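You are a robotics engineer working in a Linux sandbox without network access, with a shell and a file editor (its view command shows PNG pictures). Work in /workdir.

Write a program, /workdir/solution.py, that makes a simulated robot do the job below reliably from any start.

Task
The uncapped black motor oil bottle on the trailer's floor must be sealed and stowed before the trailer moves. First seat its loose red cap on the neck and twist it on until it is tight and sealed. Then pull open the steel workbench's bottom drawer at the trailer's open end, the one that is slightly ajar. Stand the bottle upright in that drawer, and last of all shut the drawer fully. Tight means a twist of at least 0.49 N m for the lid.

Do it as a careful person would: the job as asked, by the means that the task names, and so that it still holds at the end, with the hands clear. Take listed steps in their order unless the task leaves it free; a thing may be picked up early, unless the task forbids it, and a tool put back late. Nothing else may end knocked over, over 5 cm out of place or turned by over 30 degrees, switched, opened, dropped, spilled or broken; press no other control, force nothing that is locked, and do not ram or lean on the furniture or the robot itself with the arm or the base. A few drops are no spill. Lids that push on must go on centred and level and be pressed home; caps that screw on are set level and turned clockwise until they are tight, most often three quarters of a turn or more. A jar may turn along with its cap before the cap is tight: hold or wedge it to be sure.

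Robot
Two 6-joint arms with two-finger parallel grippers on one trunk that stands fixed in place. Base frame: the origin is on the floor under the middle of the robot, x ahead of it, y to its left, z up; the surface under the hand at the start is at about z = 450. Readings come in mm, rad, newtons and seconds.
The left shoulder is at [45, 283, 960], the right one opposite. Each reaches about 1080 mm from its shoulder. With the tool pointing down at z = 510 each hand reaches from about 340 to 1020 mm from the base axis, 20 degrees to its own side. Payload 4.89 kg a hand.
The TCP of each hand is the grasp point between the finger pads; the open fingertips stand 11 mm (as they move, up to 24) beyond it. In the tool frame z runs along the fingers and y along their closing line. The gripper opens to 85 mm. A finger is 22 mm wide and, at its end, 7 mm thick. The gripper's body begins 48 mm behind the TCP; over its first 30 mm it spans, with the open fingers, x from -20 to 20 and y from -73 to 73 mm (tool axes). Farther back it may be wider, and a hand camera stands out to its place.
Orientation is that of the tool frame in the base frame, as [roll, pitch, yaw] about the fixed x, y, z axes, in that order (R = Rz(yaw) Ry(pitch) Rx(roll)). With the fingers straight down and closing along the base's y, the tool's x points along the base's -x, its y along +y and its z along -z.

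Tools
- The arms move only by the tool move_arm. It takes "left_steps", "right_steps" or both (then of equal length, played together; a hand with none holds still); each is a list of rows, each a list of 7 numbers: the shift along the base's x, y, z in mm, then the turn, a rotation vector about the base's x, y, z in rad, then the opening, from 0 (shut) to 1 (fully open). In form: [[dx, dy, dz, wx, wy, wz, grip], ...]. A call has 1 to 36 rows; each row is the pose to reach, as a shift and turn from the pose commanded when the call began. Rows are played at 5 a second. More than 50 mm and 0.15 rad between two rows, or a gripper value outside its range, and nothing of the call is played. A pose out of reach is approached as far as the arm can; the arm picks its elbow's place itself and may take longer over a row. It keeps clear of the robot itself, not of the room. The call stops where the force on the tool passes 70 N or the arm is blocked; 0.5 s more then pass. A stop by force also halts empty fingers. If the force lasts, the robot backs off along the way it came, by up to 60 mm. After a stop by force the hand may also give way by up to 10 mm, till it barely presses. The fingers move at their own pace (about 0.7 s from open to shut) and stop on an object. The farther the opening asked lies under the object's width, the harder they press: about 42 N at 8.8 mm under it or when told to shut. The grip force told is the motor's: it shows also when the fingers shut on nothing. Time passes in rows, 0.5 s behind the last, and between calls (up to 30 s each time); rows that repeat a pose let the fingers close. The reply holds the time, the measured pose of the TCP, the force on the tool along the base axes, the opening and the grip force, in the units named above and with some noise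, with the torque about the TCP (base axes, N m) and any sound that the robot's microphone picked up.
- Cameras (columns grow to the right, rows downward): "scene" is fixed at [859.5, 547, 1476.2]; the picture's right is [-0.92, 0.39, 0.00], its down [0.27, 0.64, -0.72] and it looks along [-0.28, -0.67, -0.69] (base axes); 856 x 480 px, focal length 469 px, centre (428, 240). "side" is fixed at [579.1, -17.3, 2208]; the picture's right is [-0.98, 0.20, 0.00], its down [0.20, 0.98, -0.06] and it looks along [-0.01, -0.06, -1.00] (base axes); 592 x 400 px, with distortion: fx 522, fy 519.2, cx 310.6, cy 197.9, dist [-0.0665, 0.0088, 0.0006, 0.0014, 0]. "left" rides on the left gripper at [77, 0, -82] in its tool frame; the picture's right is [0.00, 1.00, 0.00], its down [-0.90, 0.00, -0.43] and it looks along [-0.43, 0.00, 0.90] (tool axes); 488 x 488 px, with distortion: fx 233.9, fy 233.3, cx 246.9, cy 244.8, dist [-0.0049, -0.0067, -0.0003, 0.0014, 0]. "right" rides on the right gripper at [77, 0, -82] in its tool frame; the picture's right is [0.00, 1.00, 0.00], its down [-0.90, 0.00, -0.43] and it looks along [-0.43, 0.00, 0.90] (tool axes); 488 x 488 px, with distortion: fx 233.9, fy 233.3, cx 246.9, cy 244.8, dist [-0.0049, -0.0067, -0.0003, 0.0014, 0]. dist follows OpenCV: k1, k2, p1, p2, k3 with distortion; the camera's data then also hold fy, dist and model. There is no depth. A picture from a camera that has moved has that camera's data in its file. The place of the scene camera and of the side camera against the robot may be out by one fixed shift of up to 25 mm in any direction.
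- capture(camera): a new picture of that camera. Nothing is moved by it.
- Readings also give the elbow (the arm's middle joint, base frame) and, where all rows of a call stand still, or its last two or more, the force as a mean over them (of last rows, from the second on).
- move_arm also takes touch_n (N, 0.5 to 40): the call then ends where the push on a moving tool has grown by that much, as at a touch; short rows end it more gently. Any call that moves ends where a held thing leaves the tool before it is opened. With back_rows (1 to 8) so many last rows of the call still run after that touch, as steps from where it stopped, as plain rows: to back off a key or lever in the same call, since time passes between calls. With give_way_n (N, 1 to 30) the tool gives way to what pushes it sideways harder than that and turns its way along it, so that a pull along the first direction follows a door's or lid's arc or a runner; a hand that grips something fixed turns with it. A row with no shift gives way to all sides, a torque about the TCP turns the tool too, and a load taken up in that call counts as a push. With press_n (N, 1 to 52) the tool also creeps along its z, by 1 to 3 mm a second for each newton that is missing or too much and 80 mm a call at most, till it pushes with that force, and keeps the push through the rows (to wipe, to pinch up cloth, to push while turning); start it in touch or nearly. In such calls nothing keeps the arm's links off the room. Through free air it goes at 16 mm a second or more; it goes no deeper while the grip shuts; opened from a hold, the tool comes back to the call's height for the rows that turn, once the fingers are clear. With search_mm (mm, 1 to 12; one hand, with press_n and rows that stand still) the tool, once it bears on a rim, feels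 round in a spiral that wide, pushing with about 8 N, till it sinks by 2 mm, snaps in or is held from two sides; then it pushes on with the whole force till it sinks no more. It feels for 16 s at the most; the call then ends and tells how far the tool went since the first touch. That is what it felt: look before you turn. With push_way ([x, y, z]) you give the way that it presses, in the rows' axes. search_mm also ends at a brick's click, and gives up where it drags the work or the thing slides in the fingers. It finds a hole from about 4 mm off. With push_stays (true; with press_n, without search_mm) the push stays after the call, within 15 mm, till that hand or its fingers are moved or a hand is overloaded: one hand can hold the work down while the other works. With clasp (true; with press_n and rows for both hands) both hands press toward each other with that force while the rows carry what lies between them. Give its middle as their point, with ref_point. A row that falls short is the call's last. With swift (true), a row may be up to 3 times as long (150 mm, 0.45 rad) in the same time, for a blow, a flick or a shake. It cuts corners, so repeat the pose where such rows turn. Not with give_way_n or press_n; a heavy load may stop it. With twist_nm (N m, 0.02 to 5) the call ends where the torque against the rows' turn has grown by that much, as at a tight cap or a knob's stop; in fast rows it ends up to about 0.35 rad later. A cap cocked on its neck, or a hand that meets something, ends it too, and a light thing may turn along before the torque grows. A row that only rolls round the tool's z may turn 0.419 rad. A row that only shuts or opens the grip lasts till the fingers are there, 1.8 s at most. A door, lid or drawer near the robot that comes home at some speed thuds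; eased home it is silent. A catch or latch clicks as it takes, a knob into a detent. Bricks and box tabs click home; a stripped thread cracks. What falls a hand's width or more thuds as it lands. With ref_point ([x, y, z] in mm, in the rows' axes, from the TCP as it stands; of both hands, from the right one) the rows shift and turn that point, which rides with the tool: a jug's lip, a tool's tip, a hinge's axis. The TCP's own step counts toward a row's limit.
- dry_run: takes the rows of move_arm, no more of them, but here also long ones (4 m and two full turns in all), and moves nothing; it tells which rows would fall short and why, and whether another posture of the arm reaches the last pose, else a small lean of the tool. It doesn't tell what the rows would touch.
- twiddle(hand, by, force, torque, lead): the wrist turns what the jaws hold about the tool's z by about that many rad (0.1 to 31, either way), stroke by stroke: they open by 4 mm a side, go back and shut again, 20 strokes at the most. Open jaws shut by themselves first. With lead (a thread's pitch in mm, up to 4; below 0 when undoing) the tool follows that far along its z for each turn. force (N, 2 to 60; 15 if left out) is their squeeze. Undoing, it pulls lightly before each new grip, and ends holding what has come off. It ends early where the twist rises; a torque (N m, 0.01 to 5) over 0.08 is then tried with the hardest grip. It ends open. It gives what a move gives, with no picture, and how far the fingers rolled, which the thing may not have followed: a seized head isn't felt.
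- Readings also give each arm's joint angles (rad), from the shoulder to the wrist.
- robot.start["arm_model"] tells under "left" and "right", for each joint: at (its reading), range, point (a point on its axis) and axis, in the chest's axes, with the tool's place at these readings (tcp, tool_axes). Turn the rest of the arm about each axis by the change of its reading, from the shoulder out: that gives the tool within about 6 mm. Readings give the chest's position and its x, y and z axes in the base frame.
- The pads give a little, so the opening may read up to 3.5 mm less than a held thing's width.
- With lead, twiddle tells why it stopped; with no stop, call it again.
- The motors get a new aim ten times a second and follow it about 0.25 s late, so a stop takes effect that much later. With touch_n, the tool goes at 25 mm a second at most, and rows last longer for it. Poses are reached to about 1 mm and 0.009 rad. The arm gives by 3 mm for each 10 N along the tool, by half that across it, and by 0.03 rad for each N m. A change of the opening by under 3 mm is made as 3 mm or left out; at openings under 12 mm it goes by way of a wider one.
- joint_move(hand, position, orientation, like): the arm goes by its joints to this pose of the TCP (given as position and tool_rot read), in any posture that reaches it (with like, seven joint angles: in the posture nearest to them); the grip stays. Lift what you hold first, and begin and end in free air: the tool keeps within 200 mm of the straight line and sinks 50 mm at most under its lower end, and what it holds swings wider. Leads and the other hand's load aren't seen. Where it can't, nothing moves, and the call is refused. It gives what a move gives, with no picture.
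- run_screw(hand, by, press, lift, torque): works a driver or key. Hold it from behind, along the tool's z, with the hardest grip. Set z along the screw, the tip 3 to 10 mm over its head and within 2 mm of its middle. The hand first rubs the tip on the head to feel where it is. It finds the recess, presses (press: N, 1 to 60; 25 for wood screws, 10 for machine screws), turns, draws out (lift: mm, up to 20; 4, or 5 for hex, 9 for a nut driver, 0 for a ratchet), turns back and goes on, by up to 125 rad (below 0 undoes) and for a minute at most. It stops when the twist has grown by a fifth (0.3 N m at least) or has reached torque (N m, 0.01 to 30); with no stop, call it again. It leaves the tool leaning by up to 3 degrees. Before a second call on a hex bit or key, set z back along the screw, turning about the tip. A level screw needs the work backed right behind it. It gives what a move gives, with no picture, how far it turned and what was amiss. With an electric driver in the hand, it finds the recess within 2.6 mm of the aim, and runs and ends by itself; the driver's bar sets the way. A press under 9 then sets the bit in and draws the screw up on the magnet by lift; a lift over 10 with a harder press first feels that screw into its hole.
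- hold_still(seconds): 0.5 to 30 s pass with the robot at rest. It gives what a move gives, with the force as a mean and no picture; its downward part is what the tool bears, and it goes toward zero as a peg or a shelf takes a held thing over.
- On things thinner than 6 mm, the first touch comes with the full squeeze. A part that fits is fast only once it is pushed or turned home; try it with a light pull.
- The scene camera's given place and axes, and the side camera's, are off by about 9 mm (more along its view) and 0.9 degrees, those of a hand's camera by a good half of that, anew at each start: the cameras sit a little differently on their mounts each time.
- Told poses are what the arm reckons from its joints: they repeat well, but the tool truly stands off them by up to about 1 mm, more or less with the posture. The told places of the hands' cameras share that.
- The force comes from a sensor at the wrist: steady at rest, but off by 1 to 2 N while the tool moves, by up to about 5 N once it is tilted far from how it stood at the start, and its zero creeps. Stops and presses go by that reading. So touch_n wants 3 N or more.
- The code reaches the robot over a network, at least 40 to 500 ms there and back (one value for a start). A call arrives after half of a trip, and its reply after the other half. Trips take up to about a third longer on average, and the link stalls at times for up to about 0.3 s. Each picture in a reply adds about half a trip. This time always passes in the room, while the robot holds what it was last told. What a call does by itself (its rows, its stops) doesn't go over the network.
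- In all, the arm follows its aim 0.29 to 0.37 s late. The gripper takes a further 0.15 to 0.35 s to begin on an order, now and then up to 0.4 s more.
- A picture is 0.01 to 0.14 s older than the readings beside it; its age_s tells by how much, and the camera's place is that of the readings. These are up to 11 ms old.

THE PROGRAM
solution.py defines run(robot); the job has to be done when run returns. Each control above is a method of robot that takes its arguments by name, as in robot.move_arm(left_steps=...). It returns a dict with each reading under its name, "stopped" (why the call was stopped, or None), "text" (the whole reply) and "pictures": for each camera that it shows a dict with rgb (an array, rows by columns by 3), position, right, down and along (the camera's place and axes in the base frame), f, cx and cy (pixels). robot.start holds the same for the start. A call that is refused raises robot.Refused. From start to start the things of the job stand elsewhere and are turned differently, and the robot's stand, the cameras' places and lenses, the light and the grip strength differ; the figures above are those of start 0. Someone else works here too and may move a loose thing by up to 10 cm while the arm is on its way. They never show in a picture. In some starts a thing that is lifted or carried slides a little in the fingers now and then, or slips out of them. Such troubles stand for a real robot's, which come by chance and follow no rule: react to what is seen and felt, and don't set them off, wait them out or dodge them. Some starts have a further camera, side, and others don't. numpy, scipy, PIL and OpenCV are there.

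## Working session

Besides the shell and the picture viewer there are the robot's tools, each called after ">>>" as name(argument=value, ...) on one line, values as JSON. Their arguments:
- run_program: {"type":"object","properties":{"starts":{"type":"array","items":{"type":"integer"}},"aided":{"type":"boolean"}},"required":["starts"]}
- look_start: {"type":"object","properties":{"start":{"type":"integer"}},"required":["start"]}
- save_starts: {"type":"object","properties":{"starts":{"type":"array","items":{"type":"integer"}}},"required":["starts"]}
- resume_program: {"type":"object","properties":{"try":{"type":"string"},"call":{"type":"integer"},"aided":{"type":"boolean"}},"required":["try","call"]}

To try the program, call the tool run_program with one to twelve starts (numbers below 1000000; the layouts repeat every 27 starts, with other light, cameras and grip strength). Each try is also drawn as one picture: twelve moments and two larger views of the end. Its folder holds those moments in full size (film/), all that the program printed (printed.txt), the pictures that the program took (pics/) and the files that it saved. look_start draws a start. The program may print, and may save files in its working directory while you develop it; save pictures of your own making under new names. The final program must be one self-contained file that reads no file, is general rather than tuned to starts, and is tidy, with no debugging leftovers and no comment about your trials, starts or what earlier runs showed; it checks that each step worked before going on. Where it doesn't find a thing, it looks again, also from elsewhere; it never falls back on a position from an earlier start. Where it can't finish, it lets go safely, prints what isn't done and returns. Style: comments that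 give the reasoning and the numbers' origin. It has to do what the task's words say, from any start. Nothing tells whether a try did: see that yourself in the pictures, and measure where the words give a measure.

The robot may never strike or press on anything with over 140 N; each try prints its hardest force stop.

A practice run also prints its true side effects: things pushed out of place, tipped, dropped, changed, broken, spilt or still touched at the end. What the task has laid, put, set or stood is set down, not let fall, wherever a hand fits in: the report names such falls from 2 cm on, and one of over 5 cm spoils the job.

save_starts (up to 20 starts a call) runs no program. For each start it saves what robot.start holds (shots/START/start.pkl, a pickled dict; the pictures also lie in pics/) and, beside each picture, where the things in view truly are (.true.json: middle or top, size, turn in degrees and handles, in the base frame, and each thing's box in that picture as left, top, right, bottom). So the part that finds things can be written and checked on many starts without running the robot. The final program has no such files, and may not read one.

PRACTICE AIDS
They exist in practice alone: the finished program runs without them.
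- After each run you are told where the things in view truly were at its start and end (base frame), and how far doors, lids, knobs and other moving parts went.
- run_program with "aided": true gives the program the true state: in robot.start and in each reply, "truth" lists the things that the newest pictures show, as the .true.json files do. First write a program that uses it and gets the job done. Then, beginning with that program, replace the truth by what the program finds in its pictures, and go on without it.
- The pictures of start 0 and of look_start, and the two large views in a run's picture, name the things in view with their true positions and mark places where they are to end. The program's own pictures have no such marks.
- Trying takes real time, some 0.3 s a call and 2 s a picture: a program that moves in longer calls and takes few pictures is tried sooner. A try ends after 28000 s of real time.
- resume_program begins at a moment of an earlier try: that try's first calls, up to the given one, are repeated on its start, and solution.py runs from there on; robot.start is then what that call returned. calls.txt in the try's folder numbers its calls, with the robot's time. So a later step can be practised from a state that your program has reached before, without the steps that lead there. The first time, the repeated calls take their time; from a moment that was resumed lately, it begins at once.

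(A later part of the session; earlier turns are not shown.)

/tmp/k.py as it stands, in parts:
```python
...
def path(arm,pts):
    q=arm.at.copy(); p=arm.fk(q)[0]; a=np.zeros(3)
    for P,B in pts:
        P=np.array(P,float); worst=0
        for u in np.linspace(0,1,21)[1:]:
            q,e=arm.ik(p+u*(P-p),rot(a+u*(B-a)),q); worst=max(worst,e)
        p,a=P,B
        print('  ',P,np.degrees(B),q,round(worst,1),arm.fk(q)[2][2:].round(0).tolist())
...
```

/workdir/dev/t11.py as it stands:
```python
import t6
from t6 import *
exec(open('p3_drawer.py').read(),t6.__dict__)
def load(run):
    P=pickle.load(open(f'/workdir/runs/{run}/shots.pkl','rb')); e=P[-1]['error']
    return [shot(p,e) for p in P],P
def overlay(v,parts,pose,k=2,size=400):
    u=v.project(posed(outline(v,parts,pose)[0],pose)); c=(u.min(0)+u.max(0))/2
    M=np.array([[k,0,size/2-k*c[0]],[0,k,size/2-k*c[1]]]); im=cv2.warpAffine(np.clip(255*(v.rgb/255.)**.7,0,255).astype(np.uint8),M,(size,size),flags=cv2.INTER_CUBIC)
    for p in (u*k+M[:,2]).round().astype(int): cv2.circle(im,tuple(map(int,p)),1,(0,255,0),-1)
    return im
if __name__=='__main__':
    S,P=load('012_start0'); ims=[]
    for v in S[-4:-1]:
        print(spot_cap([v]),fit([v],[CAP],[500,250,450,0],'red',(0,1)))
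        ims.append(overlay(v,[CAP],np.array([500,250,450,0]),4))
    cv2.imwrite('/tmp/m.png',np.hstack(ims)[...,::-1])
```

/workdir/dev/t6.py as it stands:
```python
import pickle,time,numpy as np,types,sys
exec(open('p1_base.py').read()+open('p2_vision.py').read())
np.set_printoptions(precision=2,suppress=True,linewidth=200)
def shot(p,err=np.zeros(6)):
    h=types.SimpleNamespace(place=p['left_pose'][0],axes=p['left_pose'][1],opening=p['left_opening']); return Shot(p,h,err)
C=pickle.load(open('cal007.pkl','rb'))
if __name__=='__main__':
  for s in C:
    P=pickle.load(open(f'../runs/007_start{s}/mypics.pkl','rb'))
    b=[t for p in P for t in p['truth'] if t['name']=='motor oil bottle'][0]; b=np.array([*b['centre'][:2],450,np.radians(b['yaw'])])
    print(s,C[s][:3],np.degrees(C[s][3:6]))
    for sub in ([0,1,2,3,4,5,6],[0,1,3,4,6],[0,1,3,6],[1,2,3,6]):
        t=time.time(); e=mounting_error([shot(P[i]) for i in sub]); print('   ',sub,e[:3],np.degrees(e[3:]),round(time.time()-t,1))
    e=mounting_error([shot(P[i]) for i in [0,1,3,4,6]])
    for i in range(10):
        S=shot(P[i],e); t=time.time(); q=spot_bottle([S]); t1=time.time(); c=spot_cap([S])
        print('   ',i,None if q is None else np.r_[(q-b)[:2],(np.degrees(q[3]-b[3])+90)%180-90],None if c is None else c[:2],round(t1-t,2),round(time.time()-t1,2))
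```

```bash
cd /workdir/dev && tail -32 ../runs/013_start0/log.txt | cut -c1-220; cat > /tmp/a.py <<'E'
import sys; sys.path.insert(0,'/workdir/dev')
from t11 import *
S,P=load('013_start0')
g=lambda v:np.clip(255*(v.rgb/255.)**.7,0,255).astype(np.uint8)[...,::-1]
T=np.load('/workdir/runs/013_start0/taken.npy'); print(T.shape,np.percentile(T,[10,50,90,100]))
t=cv2.applyColorMap(cv2.resize(np.clip(T*600,0,255).astype(np.uint8),(488,488),interpolation=0),cv2.COLORMAP_TURBO)
cv2.imwrite('/tmp/m.png',np.vstack([np.hstack([g(v) for v in S[-9:-5]]),np.hstack([g(v) for v in S[-5:-2]]+[t]),np.hstack([g(v) for v in [S[-2],S[-1],S[-11],S[-10]]])]))
E
python3 /tmp/a.py
```

```text
75 t=138.1 open_drawer>find_handle>shot_from>travel>move left n=17 {} p=[593.9, -32.5, 877.3] F=[0.4, 0.3, 0.9] T=[0.0, 0.04, -0.07] o=84.7 q6=-0.34  
76 t=142.2 open_drawer>find_handle>shot_from>travel>move left n=17 {} p=[598.4, -138.9, 1011.0] F=[0.3, 1.1, 2.0] T=[0.08, 0.02, -0.1] o=84.7 q6=1.737  
77 t=143.9 open_drawer>find_handle>shot_from>travel>move left n=5 {} p=[600.4, -169.6, 1049.6] F=[0.5, 1.6, 1.6] T=[0.04, 0.02, -0.14] o=84.7 q6=2.471  
   shot 14
79 t=145.1 open_drawer>find_handle>shot_from>travel>move left n=2 {} p=[599.8, -170.2, 970.3] F=[0.3, 1.4, 1.5] T=[0.03, 0.0, -0.09] o=84.7 q6=2.499  
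   shot 15
81 t=146.5 open_drawer>find_handle>shot_from>travel>move left n=3 {} p=[599.9, -170.0, 889.9] F=[0.6, 1.4, 1.9] T=[0.09, 0.01, -0.14] o=84.7 q6=2.484  
   shot 16
83 t=147.7 open_drawer>find_handle>shot_from>travel>move left n=2 {} p=[600.4, -169.8, 809.7] F=[0.6, 1.0, 1.6] T=[0.07, 0.01, -0.13] o=84.7 q6=2.482  
   shot 17
85 t=152.1 open_drawer>grip_handle>move left n=12 {} p=[640.1, -292.3, 886.4] F=[1.0, 2.0, 1.8] T=[0.05, 0.03, -0.21] o=84.7 q6=1.141  
86 t=154.0 open_drawer>grip_handle>set_opening left n=3 {} p=[640.1, -292.2, 886.3] F=[0.9, 1.7, 1.7] T=[0.04, 0.03, -0.19] o=40.3 q6=1.143  
87 t=155.1 open_drawer>grip_handle>move left n=2 {} p=[639.9, -312.4, 850.9] F=[0.9, 1.9, 1.9] T=[0.07, 0.02, -0.17] o=40.3 q6=1.162  
88 t=157.8 open_drawer>grip_handle>feel left n=10 {'touch_n': 6} p=[641.5, -359.7, 838.1] F=[0.5, 1.6, 1.8] T=[0.07, 0.01, -0.12] o=40.3 q6=1.203  
89 t=159.5 open_drawer>grip_handle>set_opening left n=3 {} p=[641.4, -359.7, 837.9] F=[0.4, 2.4, 2.0] T=[-0.43, -0.14, 0.1] o=15.1 q6=1.218  
90 t=160.8 open_drawer>slide_drawer>move left n=3 {} p=[641.3, -330.6, 838.1] F=[5.2, -3.0, 1.6] T=[-0.36, 0.12, -0.35] o=15.1 q6=1.203  
91 t=167.5 open_drawer>slide_drawer>feel left n=30 {'touch_n': 20} p=[640.9, -180.4, 838.2] F=[4.0, -1.1, 1.2] T=[-0.63, -0.22, 0.23] o=15.1 q6=1.018  
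92 t=172.7 open_drawer>slide_drawer>feel left n=30 {'touch_n': 20} p=[640.6, -79.7, 838.1] F=[5.6, -2.1, 1.6] T=[-0.56, -0.15, -0.25] o=14.9 q6=0.764 stopped in row 23 (left hand): the force on the tool changed by as muc
93 t=175.0 open_drawer>leave_handle>set_opening left n=3 {} p=[640.6, -79.7, 838.1] F=[0.3, 1.3, 1.8] T=[0.07, -0.01, -0.11] o=40.3 q6=0.768  
94 t=176.5 open_drawer>leave_handle>move left n=4 {} p=[639.2, -20.2, 852.0] F=[0.7, 1.7, 1.6] T=[0.05, 0.01, -0.16] o=40.3 q6=0.461  
95 t=178.0 stow_bottle>free_places>move left n=4 {} p=[638.9, -20.2, 1011.3] F=[0.6, 1.1, 1.5] T=[0.04, 0.0, -0.16] o=40.3 q6=0.456  
96 t=179.9 stow_bottle>free_places>set_opening left n=3 {} p=[639.0, -20.3, 1011.3] F=[0.7, 1.4, 1.4] T=[0.02, 0.01, -0.17] o=85.2 q6=0.456  
97 t=184.2 stow_bottle>free_places>shot_from>travel>move left n=18 {} p=[607.2, -119.0, 970.7] F=[0.4, 0.1, 1.3] T=[0.03, 0.05, -0.03] o=85.2 q6=2.087  
   shot 18
99 t=185.8 stow_bottle>free_places>shot_from>travel>move left n=4 {} p=[687.2, -209.0, 970.3] F=[0.1, 0.3, 1.4] T=[-0.01, 0.02, -0.02] o=85.2 q6=2.152  
   shot 19
101 t=187.4 stow_bottle>free_places>shot_from>travel>move left n=4 {} p=[538.5, -208.3, 970.3] F=[0.1, 0.4, 0.9] T=[-0.01, 0.01, -0.03] o=85.2 q6=2.265  
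   shot 20
103 t=189.9 stow_bottle>move left n=8 {} p=[587.6, 73.9, 970.0] F=[0.6, 0.2, 0.9] T=[0.01, 0.05, -0.05] o=85.2 q6=1.791  
104 t=192.3 stow_bottle>hover>shot_from>travel>move left n=9 {} p=[589.6, 74.5, 748.6] F=[-0.4, 0.2, 0.2] T=[-0.03, -0.05, 0.03] o=85.2 q6=1.147  
   shot 21
   shot 22
(51, 66) [0.08 0.09 0.41 1.68]
```

View /tmp/m.png

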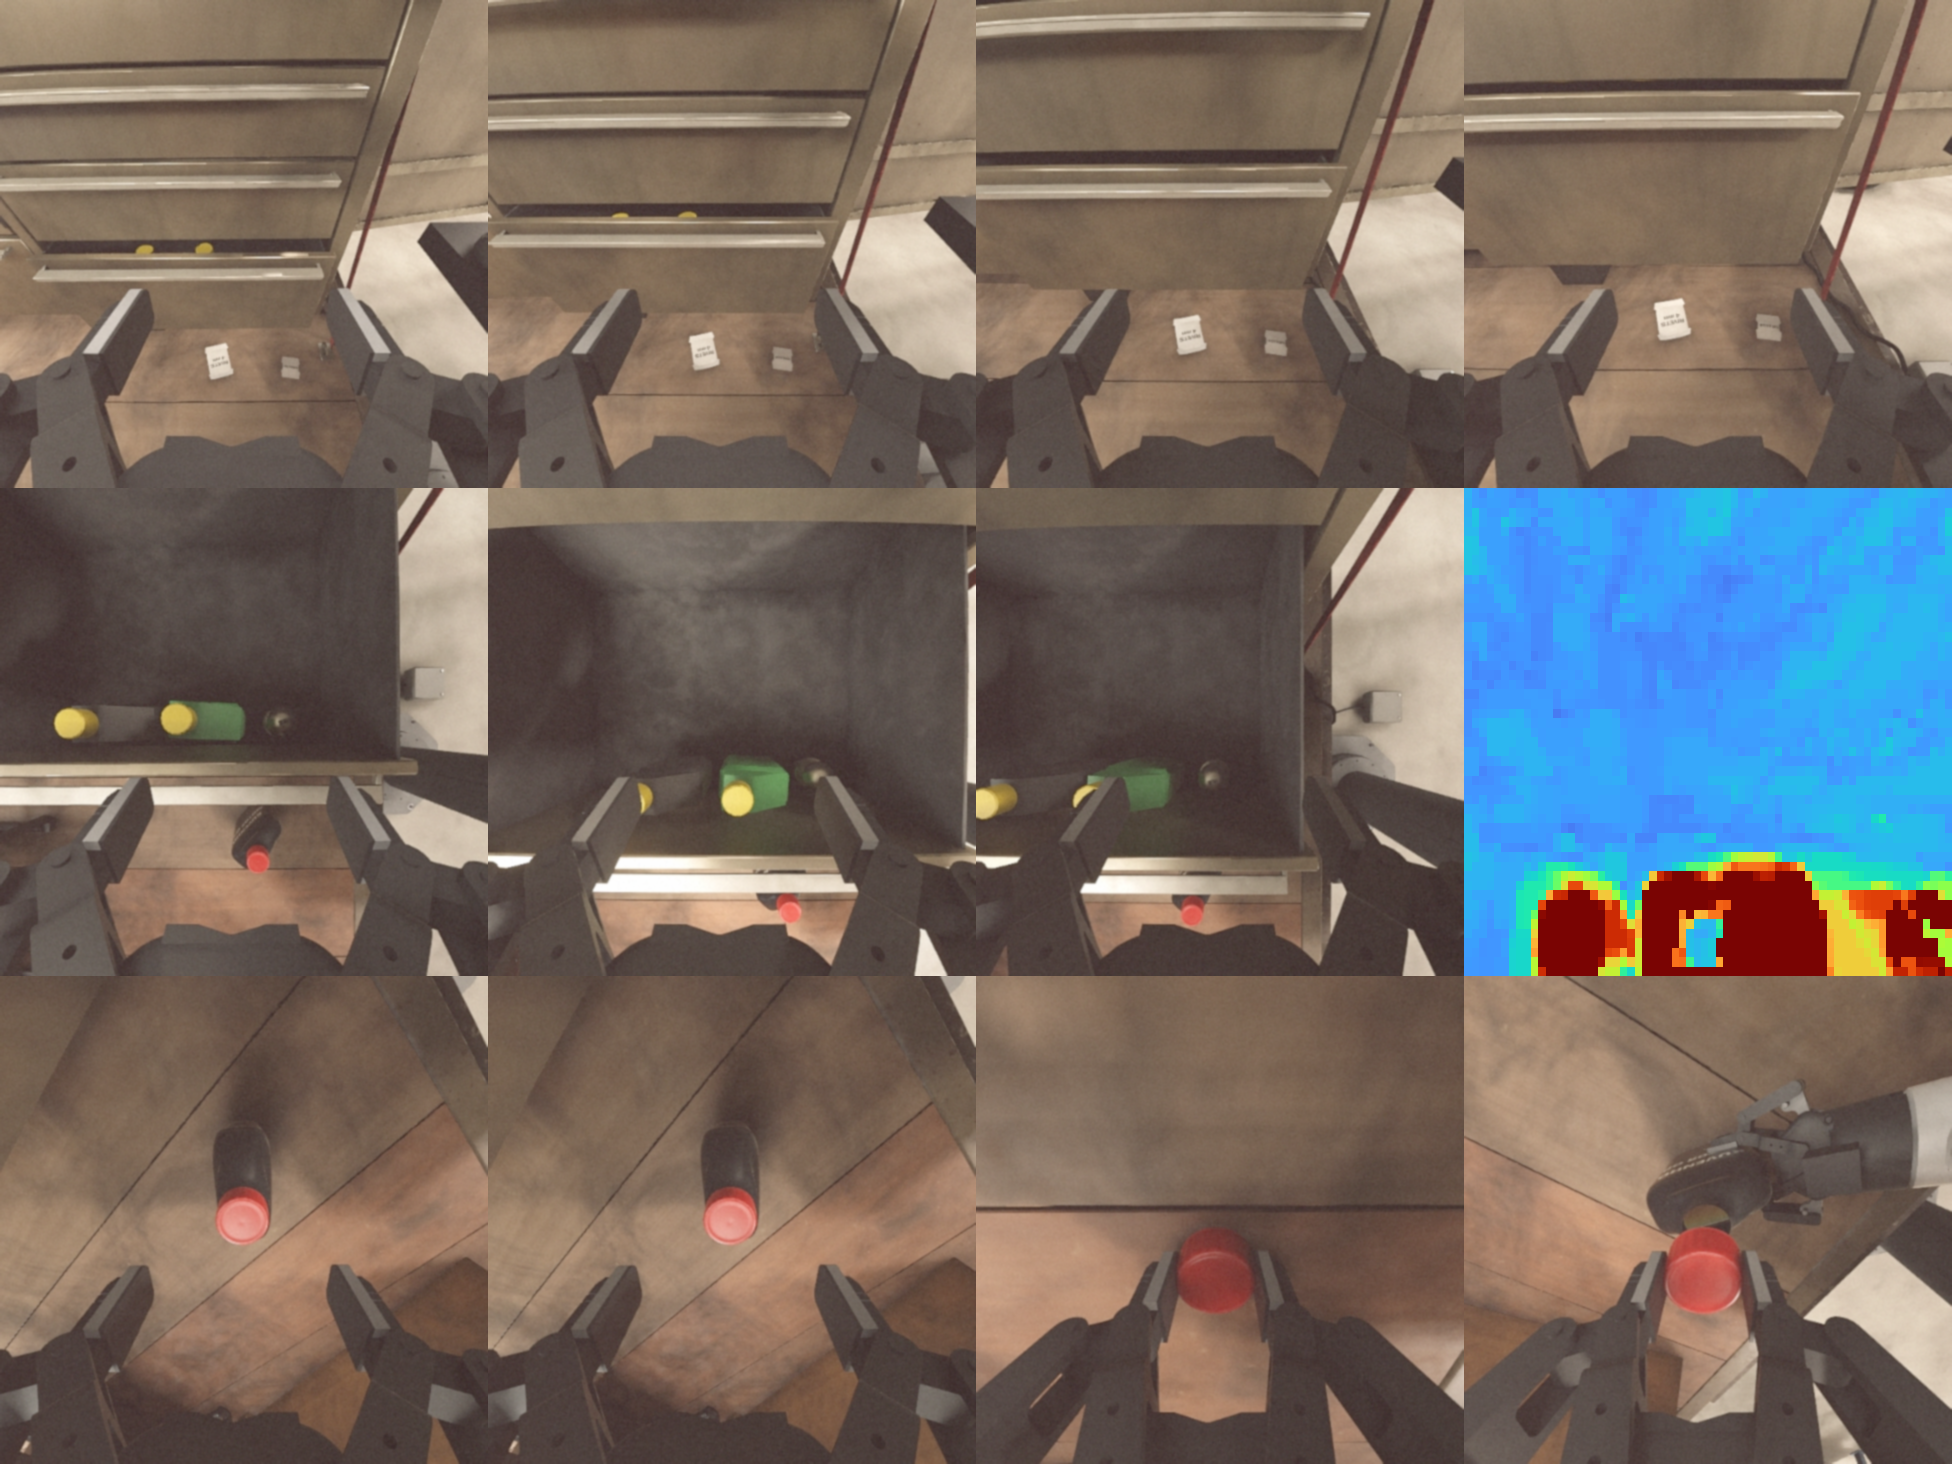

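```bash
cd /workdir/dev; ls -la; cat mk.sh; cat p1_base.py
```

```text
total 164
drwxr-xr-x 2 agent agent  4096 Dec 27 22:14 .
drwxr-xr-x 8 agent agent  4096 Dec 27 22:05 ..
-rw-r--r-- 1 agent agent  2354 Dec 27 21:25 base.py
-rw-r--r-- 1 agent agent  3570 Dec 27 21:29 cal.py
-rw-r--r-- 1 agent agent   650 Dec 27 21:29 cal007.pkl
-rw-r--r-- 1 agent agent  1173 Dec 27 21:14 e1.py
-rw-r--r-- 1 agent agent   854 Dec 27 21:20 e2.py
-rw-r--r-- 1 agent agent  1161 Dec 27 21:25 e3.py
-rw-r--r-- 1 agent agent  1630 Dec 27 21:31 e4.py
-rw-r--r-- 1 agent agent   791 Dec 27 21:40 e5.py
-rw-r--r-- 1 agent agent  4636 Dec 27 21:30 fit0.py
-rw-r--r-- 1 agent agent  2559 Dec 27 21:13 kin.py
-rwxr-xr-x 1 agent agent   162 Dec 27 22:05 mk.sh
-rw-r--r-- 1 agent agent   475 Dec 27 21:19 mont.py
-rw-r--r-- 1 agent agent  6991 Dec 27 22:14 p1_base.py
-rw-r--r-- 1 agent agent 15807 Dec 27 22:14 p2_vision.py
-rw-r--r-- 1 agent agent  3065 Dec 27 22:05 p3_drawer.py
-rw-r--r-- 1 agent agent 20881 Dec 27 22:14 p4_job.py
-rw-r--r-- 1 agent agent  1604 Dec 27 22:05 shim.py
-rw-r--r-- 1 agent agent   802 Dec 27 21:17 t1.py
-rw-r--r-- 1 agent agent   843 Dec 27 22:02 t10.py
-rw-r--r-- 1 agent agent   875 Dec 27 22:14 t11.py
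-rw-r--r-- 1 agent agent   449 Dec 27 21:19 t2.py
-rw-r--r-- 1 agent agent  1364 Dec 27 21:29 t3.py
-rw-r--r-- 1 agent agent   494 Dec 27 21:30 t4.py
-rw-r--r-- 1 agent agent  1017 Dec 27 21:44 t5.py
-rw-r--r-- 1 agent agent  1169 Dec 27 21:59 t6.py
-rw-r--r-- 1 agent agent   929 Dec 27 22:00 t7.py
-rw-r--r-- 1 agent agent   526 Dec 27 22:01 t8.py
-rw-r--r-- 1 agent agent   751 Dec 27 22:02 t9.py
-rw-r--r-- 1 agent agent  1368 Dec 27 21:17 vis0.py
#!/bin/bash
cd /workdir/dev; cat p1_base.py p2_vision.py p3_drawer.py p4_job.py shim.py "$@" > ../solution.py; python3 -m py_compile ../solution.py && echo built
"""Cap the motor oil bottle, stand it in the workbench's ajar drawer and shut the drawer.

The left hand does the work, and its camera does all the looking: it comes close, and its
mounting error can be worked out from the floor. The right hand holds the bottle against
the twist. Lengths are in mm, places in the base frame. The sizes of the bottle, the cap
and the drawer were measured on the things themselves; where they stand is always looked up.
"""
import itertools

import cv2
import numpy as np
from scipy.ndimage import gaussian_filter1d, map_coordinates, maximum_filter
from scipy.optimize import least_squares
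from scipy.spatial.transform import Rotation

FLOOR = 450.0                                     # the trailer's floor, as the task gives it
FLOOR_X, FLOOR_Y = (290, 950), (-330, 480)        # its open part within the hands' reach

BOTTLE_HEIGHT, BOTTLE_RADIUS = 223.0, 60.0        # the radius is that of its footprint
BOTTLE_THICKNESS, NECK_WIDTH = 56.0, 33.5         # as the gripper reads them
BOTTLE_WEIGHT = 8.7                               # N
CAP_HEIGHT, CAP_RADIUS, CAP_WIDTH = 22.0, 19.2, 39.0
CAP_OVERLAP = 15.0                                # a seated cap covers this much of the neck

BAR_LENGTH, BAR_DEPTH, BAR_HEIGHT = 475.0, 18.0, 10.0    # the drawer's handle
DRAWER_RIM, DRAWER_FLOOR = 20.0, -225.0           # above the handle's middle
DRAWER_SIDE, DRAWER_FRONT = -12.0, -38.0          # inner walls, from the handle's near end

TIGHT = 0.49                                      # N m, from the task
FULL_OPENING = 85.0
TIP = 24.0                                        # half-shut fingertips, beyond the TCP


class Trouble(Exception):
    """A step did not turn out as it should."""


def heading(degrees):
    """The level unit vector that points this far counter-clockwise of the base's x."""
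    return np.array([np.cos(np.radians(degrees)), np.sin(np.radians(degrees)), 0.0])


def at_height(place, z):
    return np.array([place[0], place[1], z], float)


def apart(a, b):
    """The distance between two places, seen from above."""
    return float(np.hypot(a[0] - b[0], a[1] - b[1]))


def apart_from_line(place, start, end):
    """The distance of a place from the stretch between start and end, seen from above."""
    way = end[:2] - start[:2]
    share = np.clip((place[:2] - start[:2]) @ way / max(way @ way, 1e-6), 0, 1)
    return apart(place, start[:2] + share * way)


# ------------------------------------------------------------------------------- the hands

FINGERS_DOWN = Rotation.from_matrix(np.diag([-1.0, 1.0, -1.0]))


def attitude(yaw, lean=0.0, toward=0.0):
    """Fingers down, turned by yaw, then tipped by lean to point toward a heading (degrees).

    Kept as (tip about x, tip about y, yaw) in rad. The yaw does not wrap, so blending two
    attitudes never sends the wrist the wrong way round into its stop. At yaw 0 the fingers
    close along y and the camera is on the robot's side of the hand.
    """
    return np.radians([*(lean * heading(toward - 90)[:2]), yaw])


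def rotation(att):
    return Rotation.from_rotvec([att[0], att[1], 0]) * Rotation.from_rotvec([0, 0, att[2]]) * FINGERS_DOWN


class Hand:
    """One arm, moved to absolute poses, with its newest readings."""

    def __init__(self, robot, side):
        self.robot, self.side = robot, side
        self.att, self.grip = np.zeros(3), 1.0
        self._read(robot.start)

    def _read(self, reply):
        self.place, self.force, self.torque, self.joints = (
            np.array(reply[f"{self.side}_{name}"], float)
            for name in ("position", "ft_force", "ft_torque", "joint angles"))
        self.opening, self.stopped = reply[f"{self.side}_opening"], reply["stopped"]
        turned = Rotation.from_euler("xyz", reply[f"{self.side}_tool_rot"])
        self.axes = turned.as_matrix()
        fingers = self.axes[:, 2]
        tip = np.cross([0, 0, -1], fingers)
        tip *= np.arccos(np.clip(-fingers[2], -1, 1)) / max(np.linalg.norm(tip), 1e-9)
        yaw = (Rotation.from_rotvec(-tip) * turned * FINGERS_DOWN.inv()).as_rotvec()[2]
        self.att = np.array([tip[0], tip[1], self.att[2] + (yaw - self.att[2] + np.pi) % (2 * np.pi) - np.pi])

    def play(self, rows, **options):
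        """Play rows of shift and turn; True if they ran to their end."""
        steps = [[*map(float, row), self.grip] for row in rows]
        self._read(self.robot.move_arm(**{f"{self.side}_steps": steps}, **options))
        return not self.stopped

    def _go(self, place, att, step, turn, **options):
        # Rows start from the measured pose, which makes up for the sag under a load. A call
        # has 36 rows at most, and is kept under a half turn so that the yaw can be followed.
        while True:
            shift = np.zeros(3) if place is None else place - self.place
            swing = np.zeros(3) if att is None else att - self.att
            angle = np.linalg.norm(swing[:2]) + abs(swing[2])
            count = int(np.ceil(max(np.linalg.norm(shift) / step, angle / turn, 1)))
            shares = np.arange(1, min(count, 36 if angle < 3 else int(2.4 / turn), 36) + 1) / count
            aim, back = self.place + shift * shares[-1], rotation(self.att).inv()
            goal = rotation(self.att + swing * shares[-1])
            rows = [[*(shift * s), *(rotation(self.att + swing * s) * back).as_rotvec()] for s in shares]
            if not self.play(rows, **options):
                return False
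            if np.linalg.norm(self.place - aim) > 15 or (goal * rotation(self.att).inv()).magnitude() > 0.1:
                raise Trouble(f"the {self.side} hand can't reach {aim.round()}")
            if shares[-1] == 1:
                return True

    def move(self, place=None, att=None, step=40.0, turn=0.14):
        """Go straight to a pose, by step mm and turn rad a row at most."""
        if not self._go(place, att, step, turn):
            raise Trouble(f"the {self.side} hand was {self.stopped}")

    def settle(self, place, att=None):
        """Go to a pose exactly: one move ends up to 1 mm off, but the readings are good to 0.1."""
        for _ in range(4):
            self.move(place, att)
            if apart(self.place, place) < 0.35:
                break

    def feel(self, place, force, step=5.0):
        """Go toward a place; True if a touch of that many N ended the move."""
        return not self._go(place, None, step, 0.14, touch_n=force)

    def set_opening(self, width):
        """Open or shut the fingers where the hand stands; 0 squeezes as hard as they can."""
        self.grip = min(width / FULL_OPENING, 1.0)
        self.play([np.zeros(6)] * 3)

    def rest(self, seconds=0.5):
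        """Stand still, for a steady reading of the force."""
        self._read(self.robot.hold_still(seconds=seconds))

    def holds(self, width):
        """Whether the fingers stand on something that wide (the pads give up to 3.5 mm)."""
        return abs(self.opening - width) < 4
```

```bash
cd /workdir/dev; cat p2_vision.py p3_drawer.py
```

```text
# ---------------------------------------------------------------------------------- seeing

class Shot:
    """One picture of the left hand's camera, with the means to measure in it."""

    def __init__(self, picture, hand, error):
        u, _, v = np.linalg.svd(np.c_[picture["right"], picture["down"], picture["along"]])
        self.told_place, self.told_axes = np.array(picture["position"], float), u @ v
        self.focal = np.array([picture["f"], picture.get("fy", picture["f"])])
        self.centre = np.array([picture["cx"], picture["cy"]])
        self.dist = picture.get("dist", np.zeros(5))
        self.tcp, self.tool, self.opening = hand.place, hand.axes, hand.opening
        self.correct(error)

        self.rgb = cv2.GaussianBlur(picture["rgb"].astype(np.float32), (0, 0), 0.8)
        r, g, b = self.rgb.transpose(2, 0, 1)
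        self.size = np.array(r.shape[::-1])
        self.bright = np.log(r + g + b + 10)
        # Wood has its green midway between its red and blue, however orange it is; the cap hasn't.
        self.red = (r + b - 2 * g) / (r + g + b + 20)
        # Wood stays warm even in shadow, the black bottle doesn't. The scale runs from 0 on
        # the floor to 1 on the black gripper body at the picture's foot, so that exposure
        # and colour cast drop out.
        warmth, seen = self.sample(r - b, grid(FLOOR_X, FLOOR_Y, FLOOR, 20))
        wood, black = np.median(warmth[seen]) if seen.any() else 0, np.median((r - b)[-12:])
        self.black = (wood - (r - b)) / max(wood - black, 5)

    def correct(self, error):
        """Apply the mounting error: a shift and a turn in the camera's own axes."""
        self.place = self.told_place + self.told_axes @ error[:3]
        self.axes = self.told_axes @ Rotation.from_rotvec(error[3:]).as_matrix()

    def project(self, points):
        local = (points - self.place) @ self.axes
        x, y = (local[..., k] / np.maximum(local[..., 2], 1) for k in (0, 1))
        k1, k2, p1, p2, k3 = self.dist
        rr = np.minimum(x * x + y * y, 3)          # 3 lies beyond the picture's corners
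        gain = 1 + rr * (k1 + rr * (k2 + rr * k3))
        bent = np.stack([x * gain + 2 * p1 * x * y + p2 * (rr + 2 * x * x),
                         y * gain + 2 * p2 * x * y + p1 * (rr + 2 * y * y)], -1)
        return bent * self.focal + self.centre

    def sees(self, points, pixels):
        """Which points lie in the picture and not behind the hand's own fingers or body."""
        seen = ((points - self.place) @ self.axes[:, 2] > 1) & ((pixels > 4) & (pixels < self.size - 5)).all(-1)
        eye, rays = (self.place - self.tcp) @ self.tool, (points - self.place) @ self.tool
        tips = np.interp(self.opening, [40, FULL_OPENING], [TIP, 11]) + 5
        for x in (-14, 0, 14):                     # the fingers' two flanks and their middle
            length = (x - eye[0]) / np.minimum(rays[..., 0], -1e-6)
            y, z = eye[1] + length * rays[..., 1], eye[2] + length * rays[..., 2]
            seen &= (z > tips) | ((abs(y) < self.opening / 2 - 4) & (z > -25))
        return seen

    def sample(self, image, points):
        """An image's values at points in space, and which of them are seen."""
        pixels = self.project(points)
        values = map_coordinates(image, [pixels[..., 1], pixels[..., 0]], order=1, mode="nearest")
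        return values, self.sees(points, pixels)


def grid(xs, ys, z, cell):
    """Points on a level plane, in rows of equal y."""
    x, y = np.meshgrid(np.arange(*xs, cell, dtype=float), np.arange(*ys, cell, dtype=float))
    return np.stack([x, y, np.full_like(x, z)], -1)


def floor_matches(first, second, points, reach):
    """Where patches of one floor map lie in another: (place, other place, weighting) each."""
    (a, a_seen), (b, b_seen) = first, second
    half, cell = 20, points[0, 1, 0] - points[0, 0, 0]
    wide = half + reach
    for row, col in itertools.product(range(wide, a.shape[0] - wide, half), range(wide, a.shape[1] - wide, half)):
        patch = np.s_[row - half:row + half + 1, col - half:col + half + 1]
        window = np.s_[row - wide:row + wide + 1, col - wide:col + wide + 1]
        if not (a_seen[patch].all() and b_seen[window].all()):
            continue
        likeness = cv2.matchTemplate(b[window], a[patch], cv2.TM_CCOEFF_NORMED)
        _, top, _, (u, v) = cv2.minMaxLoc(likeness)
        if top < 0.6 or not (0 < u < 2 * reach and 0 < v < 2 * reach):
            continue
        n = likeness[v - 1:v + 2, u - 1:u + 2].astype(float)
        slope = np.array([n[1, 2] - n[1, 0], n[2, 1] - n[0, 1]]) / 2
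        skew = (n[2, 2] + n[0, 0] - n[0, 2] - n[2, 0]) / 4
        bend = -np.array([[n[1, 2] + n[1, 0] - 2 * top, skew], [skew, n[2, 1] + n[0, 1] - 2 * top]])
        if np.linalg.eigvalsh(bend)[0] > 0.002:
            # The peak's shape tells in which direction the match is sure: across a seam, not along it.
            shift = (np.array([u, v]) - reach + np.linalg.solve(bend, slope)) * cell
            yield points[row, col], points[row, col] + [*shift, 0], np.linalg.cholesky(bend / np.trace(bend))


def mounting_error(shots):
    """The camera's mounting error that makes the floor's grain agree between the shots."""
    points = grid(FLOOR_X, FLOOR_Y, FLOOR, 2)
    spread = np.array([10, 10, 10, 0.02, 0.02, 0.02])     # about twice what the task states

    def grain(shot):
        values, seen = shot.sample(shot.bright, points)
        weight = seen.astype(np.float32)
        fine, broad = (cv2.GaussianBlur(values * weight, (0, 0), s) / (cv2.GaussianBlur(weight, (0, 0), s) + 1e-6)
                       for s in (1.2, 6))
        return (fine - broad) * weight, seen

    def on_floor(shot, rays):
        rays = rays @ shot.axes.T
        return (shot.place + rays * (FLOOR - shot.place[2]) / rays[:, 2:])[:, :2]

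    def misfit(error, pairs):
        for shot in shots:
            shot.correct(error)
        gaps = [np.einsum("nk,nkl->nl", on_floor(a, a_rays) - on_floor(b, b_rays), weights).ravel()
                for a, a_rays, b, b_rays, weights in pairs]
        return np.concatenate(gaps + [error / spread])

    error = np.zeros(6)
    for reach, loss in ((14, "soft_l1"), (4, "cauchy")):   # cells of 2 mm: a wide search, then a fine one
        pairs = []
        for (a, a_map), (b, b_map) in itertools.combinations([(shot, grain(shot)) for shot in shots], 2):
            matches = list(floor_matches(a_map, b_map, points, reach))
            if matches:
                here, there, weights = map(np.array, zip(*matches))
                pairs.append((a, (here - a.place) @ a.axes, b, (there - b.place) @ b.axes, weights))
        if sum(len(pair[-1]) for pair in pairs) < 60:      # ten matches for each unknown
            raise Trouble("the floor shows too little grain to set the camera right")
        error = least_squares(misfit, error, args=(pairs,), loss=loss, f_scale=0.6, x_scale=spread).x
        misfit(error, [])
    return error


def ring(a, b, z, squareness=2.0):
    """A level superellipse with the half axes a and b."""
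    angle = np.linspace(0, 2 * np.pi, 48, endpoint=False)
    c, s = np.cos(angle), np.sin(angle)
    radius = (abs(c) ** squareness + abs(s) ** squareness) ** (-1 / squareness)
    return np.c_[a * radius * c, b * radius * s, np.full(48, z)]


# Each shape is a list of convex parts, given by points on them.
BODY = np.vstack([ring(55, 25.5, 0, 4), ring(58, 28.5, 5, 4), ring(58, 28.5, 146, 4),
                  ring(55.9, 26.8, 155, 4), ring(26, 21.3, 189, 2.3)])
CAP = np.vstack([ring(CAP_RADIUS, CAP_RADIUS, 0), ring(CAP_RADIUS, CAP_RADIUS, CAP_HEIGHT - 1.5),
                 ring(CAP_RADIUS - 1.5, CAP_RADIUS - 1.5, CAP_HEIGHT)])
BOTTLE = [BODY, np.vstack([ring(16.5, 16.5, 185), ring(16.5, 16.5, 212)])]
BAR = np.array([[x, y * BAR_DEPTH / 2, z * BAR_HEIGHT / 2]
                for x in np.linspace(0, BAR_LENGTH, 20) for y in (-1, 1) for z in (-1, 1)])


def posed(points, pose):
    """Points of a shape that stands at pose: x, y, z and its turn about the vertical in rad."""
    return Rotation.from_rotvec([0, 0, pose[3]]).apply(points) + pose[:3]


def outline(shot, parts, pose):
    """A shape's outline, every 2.5 px: its points on the shape and the outward normals."""
    pixels = [shot.project(posed(part, pose)).astype(np.float32) for part in parts]
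    hulls = [cv2.convexHull(p, returnPoints=False).ravel() for p in pixels]
    points, normals = [], []
    for k, (part, hull) in enumerate(zip(parts, hulls)):
        ends = np.roll(hull, -1)
        sides = pixels[k][ends] - pixels[k][hull]
        lengths = np.hypot(*sides.T)
        starts = np.cumsum(lengths) - lengths
        along = np.linspace(0, lengths.sum(), int(min(lengths.sum() / 2.5, 1000)), endpoint=False)
        side = np.searchsorted(starts, along, "right") - 1
        share = ((along - starts[side]) / lengths[side])[:, None]
        rim = part[hull[side]] * (1 - share) + part[ends[side]] * share
        rim_pixels = shot.project(posed(rim, pose))
        keep = np.ones(len(rim), bool)
        for other in set(range(len(parts))) - {k}:
            keep &= [cv2.pointPolygonTest(pixels[other][hulls[other]], tuple(p), True) < -1 for p in rim_pixels]
        points.append(rim[keep])
        normals.append((sides[side][:, ::-1] * [1, -1] / lengths[side, None])[keep])
    return np.concatenate(points), np.concatenate(normals)


def falling_edges(image, pixels, normals, reach):
    """Where an image falls most steeply along each normal, within reach px, and by how much a px."""
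    steps = np.arange(-reach - 3, reach + 3.01, 0.5)
    line = pixels[:, None] + steps[:, None] * normals[:, None]
    profile = map_coordinates(image, [line[..., 1], line[..., 0]], order=1, mode="nearest")
    fall = -2 * gaussian_filter1d(profile, 1.5, axis=1, order=1)
    best, row = fall[:, 6:-6].argmax(1) + 6, np.arange(len(pixels))
    a, b, c = (fall[row, best + k] for k in (-1, 0, 1))
    offset = steps[best] + 0.25 * np.clip((a - c) / np.minimum(a - 2 * b + c, -1e-9), -2, 2)
    return pixels + offset[:, None] * normals, b


def fit(shots, parts, pose, feature, free, reaches=(6, 3, 2), least=0.6, hidden=None):
    """Move a shape till its outline lies on the edges of a feature that is high on it.

    free lists the entries of the pose that may change. A shot counts if it shows the share
    least of the outline; hidden(shot, points) tells what something else covers. Returns the
    pose and the support: the share of the seen outline that has an edge under it.
    """
    pose, free = np.array(pose, float), list(free)
    firm = {"black": 0.1, "red": 0.03, "bright": 0.08}[feature]     # a clear edge's fall a px

    def misfit(values, edges):
        pose[free] = values
        return np.concatenate([((shot.project(posed(points, pose)) - found) * normals).sum(1) * weight
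                               for shot, points, normals, found, weight in edges])

    for reach in reaches:
        edges = []
        for shot in shots:
            points, normals = outline(shot, parts, pose)
            places = posed(points, pose)
            pixels = shot.project(places)
            seen = shot.sees(places, pixels)
            if hidden:
                seen &= ~hidden(shot, places)
            if seen.sum() >= max(10, least * len(seen)):
                found, fall = falling_edges(getattr(shot, feature), pixels[seen], normals[seen], reach)
                edges.append((shot, points[seen], normals[seen], found, np.clip(fall / firm, 0, 1)))
        if not edges:
            return pose, 0.0
        best = least_squares(misfit, pose[free], args=(edges,), loss="cauchy", f_scale=reach / 4,
                             x_scale=np.array([1, 1, 1, 0.02])[free], max_nfev=12)
        pose[free] = best.x
    weights = np.concatenate([edge[-1] for edge in edges])
    return pose, float(np.mean((weights > 0.4) & (abs(best.fun) < weights)))


class Plan:
    """A feature of some shots, laid on level planes over the floor and seen from above."""

    def __init__(self, shots, feature, heights, cell):
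        self.cell, self.layers = cell, len(heights)
        self.total = self.weight = 0
        for shot, z in itertools.product(shots, heights):
            values, seen = shot.sample(getattr(shot, feature), grid(FLOOR_X, FLOOR_Y, FLOOR + z, cell))
            self.total, self.weight = self.total + np.clip(values, 0, 1) * seen, self.weight + seen.astype(np.float32)

    def mean(self, inside):
        """The mean over a figure, given as inside(x, y), laid on each place; NaN where unseen."""
        steps = np.arange(-(130 // self.cell), 130 // self.cell + 1) * self.cell
        kernel = inside(*np.meshgrid(steps, steps)).astype(np.float32)
        total, weight = (cv2.filter2D(m, -1, kernel, borderType=cv2.BORDER_CONSTANT) for m in (self.total, self.weight))
        return np.where(weight > 0.4 * kernel.sum() * self.layers, total / np.maximum(weight, 1), np.nan)

    def peaks(self, score, count):
        """The highest peaks of a map, best first: their place on the floor and their cell."""
        score = np.nan_to_num(score, nan=-1)
        cells = np.argwhere(score == maximum_filter(score, 60 // self.cell))
        cells = cells[np.argsort(-score[tuple(cells.T)])[:count]]
        return [([FLOOR_X[0] + col * self.cell, FLOOR_Y[0] + row * self.cell, FLOOR], (row, col)) for row, col in cells]


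def on_open_floor(place):
    return FLOOR_X[0] < place[0] < FLOOR_X[1] and FLOOR_Y[0] < place[1] < FLOOR_Y[1]


def between(inner, outer):
    return lambda x, y: (np.hypot(x, y) >= inner) & (np.hypot(x, y) < outer)


def spot_cap(shots):
    """The pose of the cap on the floor, or None: a red disc with nothing red around it."""
    plan = Plan(shots, "red", [CAP_HEIGHT - 4], 3)
    contrast = plan.mean(between(0, 14)) - plan.mean(between(33, 45))
    (place, cell), = plan.peaks(contrast, 1)
    if not contrast[cell] > 0.08:
        return None
    pose, support = fit(shots, [CAP], [*place, 0], "red", (0, 1), (14, 8, 4, 2))
    return pose if support > 0.5 else None


def spot_bottle(shots):
    """The pose of the bottle that stands on the floor, or None.

    A black column on the wood gives its place roughly; shadows and the oil in its neck throw
    that off by up to 5 cm, so its outline is then tried all around there, at every turn.
    """
    plan = Plan(shots, "black", (5, 50, 100, 146), 5)
    column = plan.mean(between(0, 35))
    contrast = column - 0.5 * Plan(shots, "black", [0], 5).mean(between(80, 130))
    shifts = grid((-80, 81), (-80, 81), 0, 5).reshape(-1, 1, 3)
    slopes = [np.gradient(cv2.GaussianBlur(np.clip(shot.black, -0.5, 1), (0, 0), 2)) for shot in shots]

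    def best_shift(pose):
        votes = [np.zeros((len(shifts), 1))]
        for shot, (down, right) in zip(shots, slopes):
            points, normals = (a[::4] for a in outline(shot, BOTTLE, pose))
            u, v = np.clip(shot.project(posed(points, pose) + shifts), 0, shot.size - 1).round().astype(int).T
            votes.append(np.clip(-(right[v, u].T * normals[:, 0] + down[v, u].T * normals[:, 1]), -0.04, 0.04))
        score = np.hstack(votes).mean(1)
        return score.max(), pose + [*shifts[score.argmax(), 0], 0]

    best = None, 0.4
    for place, cell in plan.peaks(contrast, 3):
        if column[cell] > 0.65:
            # Twice, because the outline changes with the place.
            tried = [best_shift(best_shift(np.array([*place, turn]))[1]) for turn in np.radians(np.arange(0, 180, 15))]
            for _, rough in sorted(tried, key=lambda trial: -trial[0])[:3]:
                found = fit(shots, BOTTLE, rough, "black", (0, 1, 3))
                if found[1] > best[1] and on_open_floor(found[0]):
                    best = found
    return best[0]


def band_contrast(shot, points):
    """How sharply a handle through each of these points would stand out, at its weaker edge."""
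    rays = (points - shot.place) * [0, 1, 1]
    across = np.cross(rays / np.linalg.norm(rays, axis=-1, keepdims=True), [1, 0, 0])
    half = (abs(across[..., 1:2]) * BAR_DEPTH + abs(across[..., 2:]) * BAR_HEIGHT) / 2
    (a, b, c, d), seen = zip(*(shot.sample(shot.bright, points + side * (half + more) * across)
                               for side in (1, -1) for more in (-3, 3)))
    return np.minimum(a - b, c - d), np.all(seen, 0)


def spot_handles(shots):
    """The poses of the near ends of the drawers' handles ahead of the hand, the lowest first.

    They run along the trailer, so each is one point in a cross-section: one where all the
    shots, taken from different heights, show a bright band of the right thickness.
    """
    x, y, z = max((shot.tcp for shot in shots), key=lambda tcp: tcp[2])
    section = np.stack(np.meshgrid(np.linspace(x - 40, x + 60, 5), np.arange(y - 340, y - 60, 2.0),
                                   np.arange(FLOOR + 100, z + 100, 1.0), indexing="ij"), -1)
    bands, seen = zip(*(band_contrast(shot, section) for shot in shots))
    counts = np.sum(seen, 1)
    means = np.where(counts > 0, (np.array(bands) * seen).sum(1) / np.maximum(counts, 1), np.inf)
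    score = np.where((counts > 0).sum(0) >= 3, means.min(0), 0)     # any two bands cross somewhere
    handles = []
    for cell in np.argwhere((score == maximum_filter(score, (20, 40))) & (score > 0.2)):
        line = section[0, cell[0], cell[1]] - np.arange(0, 400, 2.0)[:, None] * [1, 0, 0]
        bands, seen = zip(*(band_contrast(shot, line) for shot in shots))
        band = gaussian_filter1d((np.array(bands) * seen).sum(0) / np.maximum(np.sum(seen, 0), 1), 2)
        end = line[np.argmin(band > 0.4 * band[0])]
        pose, support = fit(shots, [BAR], [*end, 0], "bright", (0, 1, 2, 3), (3, 2, 2), least=0.2)
        if DEBUG: print('    ',score[tuple(cell)].round(2),end,pose[:3],np.degrees(pose[3]).round(2),round(support,2))
        if support > 0.65:
            handles.append(pose)
    return sorted(handles, key=lambda pose: pose[2])


def clutter(shots, xs, ys, floor):
    """The places in an open drawer over which something stands.

    The drawer's liner is plain, so a point in space belongs to a thing if every shot shows
    an edge near it. The planes lie 20 mm apart, up to the drawer's rim.
    """
    edges = []
    for shot in shots:
        tones = cv2.GaussianBlur(np.sqrt(shot.rgb), (0, 0), 1.5)
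        slope = np.hypot(*np.gradient(tones, axis=(0, 1))).max(-1)
        edges.append(maximum_filter(slope, 11))
    taken = 0
    for z in np.arange(floor + 10, floor - DRAWER_FLOOR, 20):
        points = grid(xs, ys, z, 5)
        values, seen = zip(*(shot.sample(edge, points) for shot, edge in zip(shots, edges)))
        taken = np.maximum(taken, np.where(seen, values, np.inf).min(0) * (np.sum(seen, 0) >= 2).clip(1e-9))
    if DEBUG: return taken
    return points[taken > 0.15]
```

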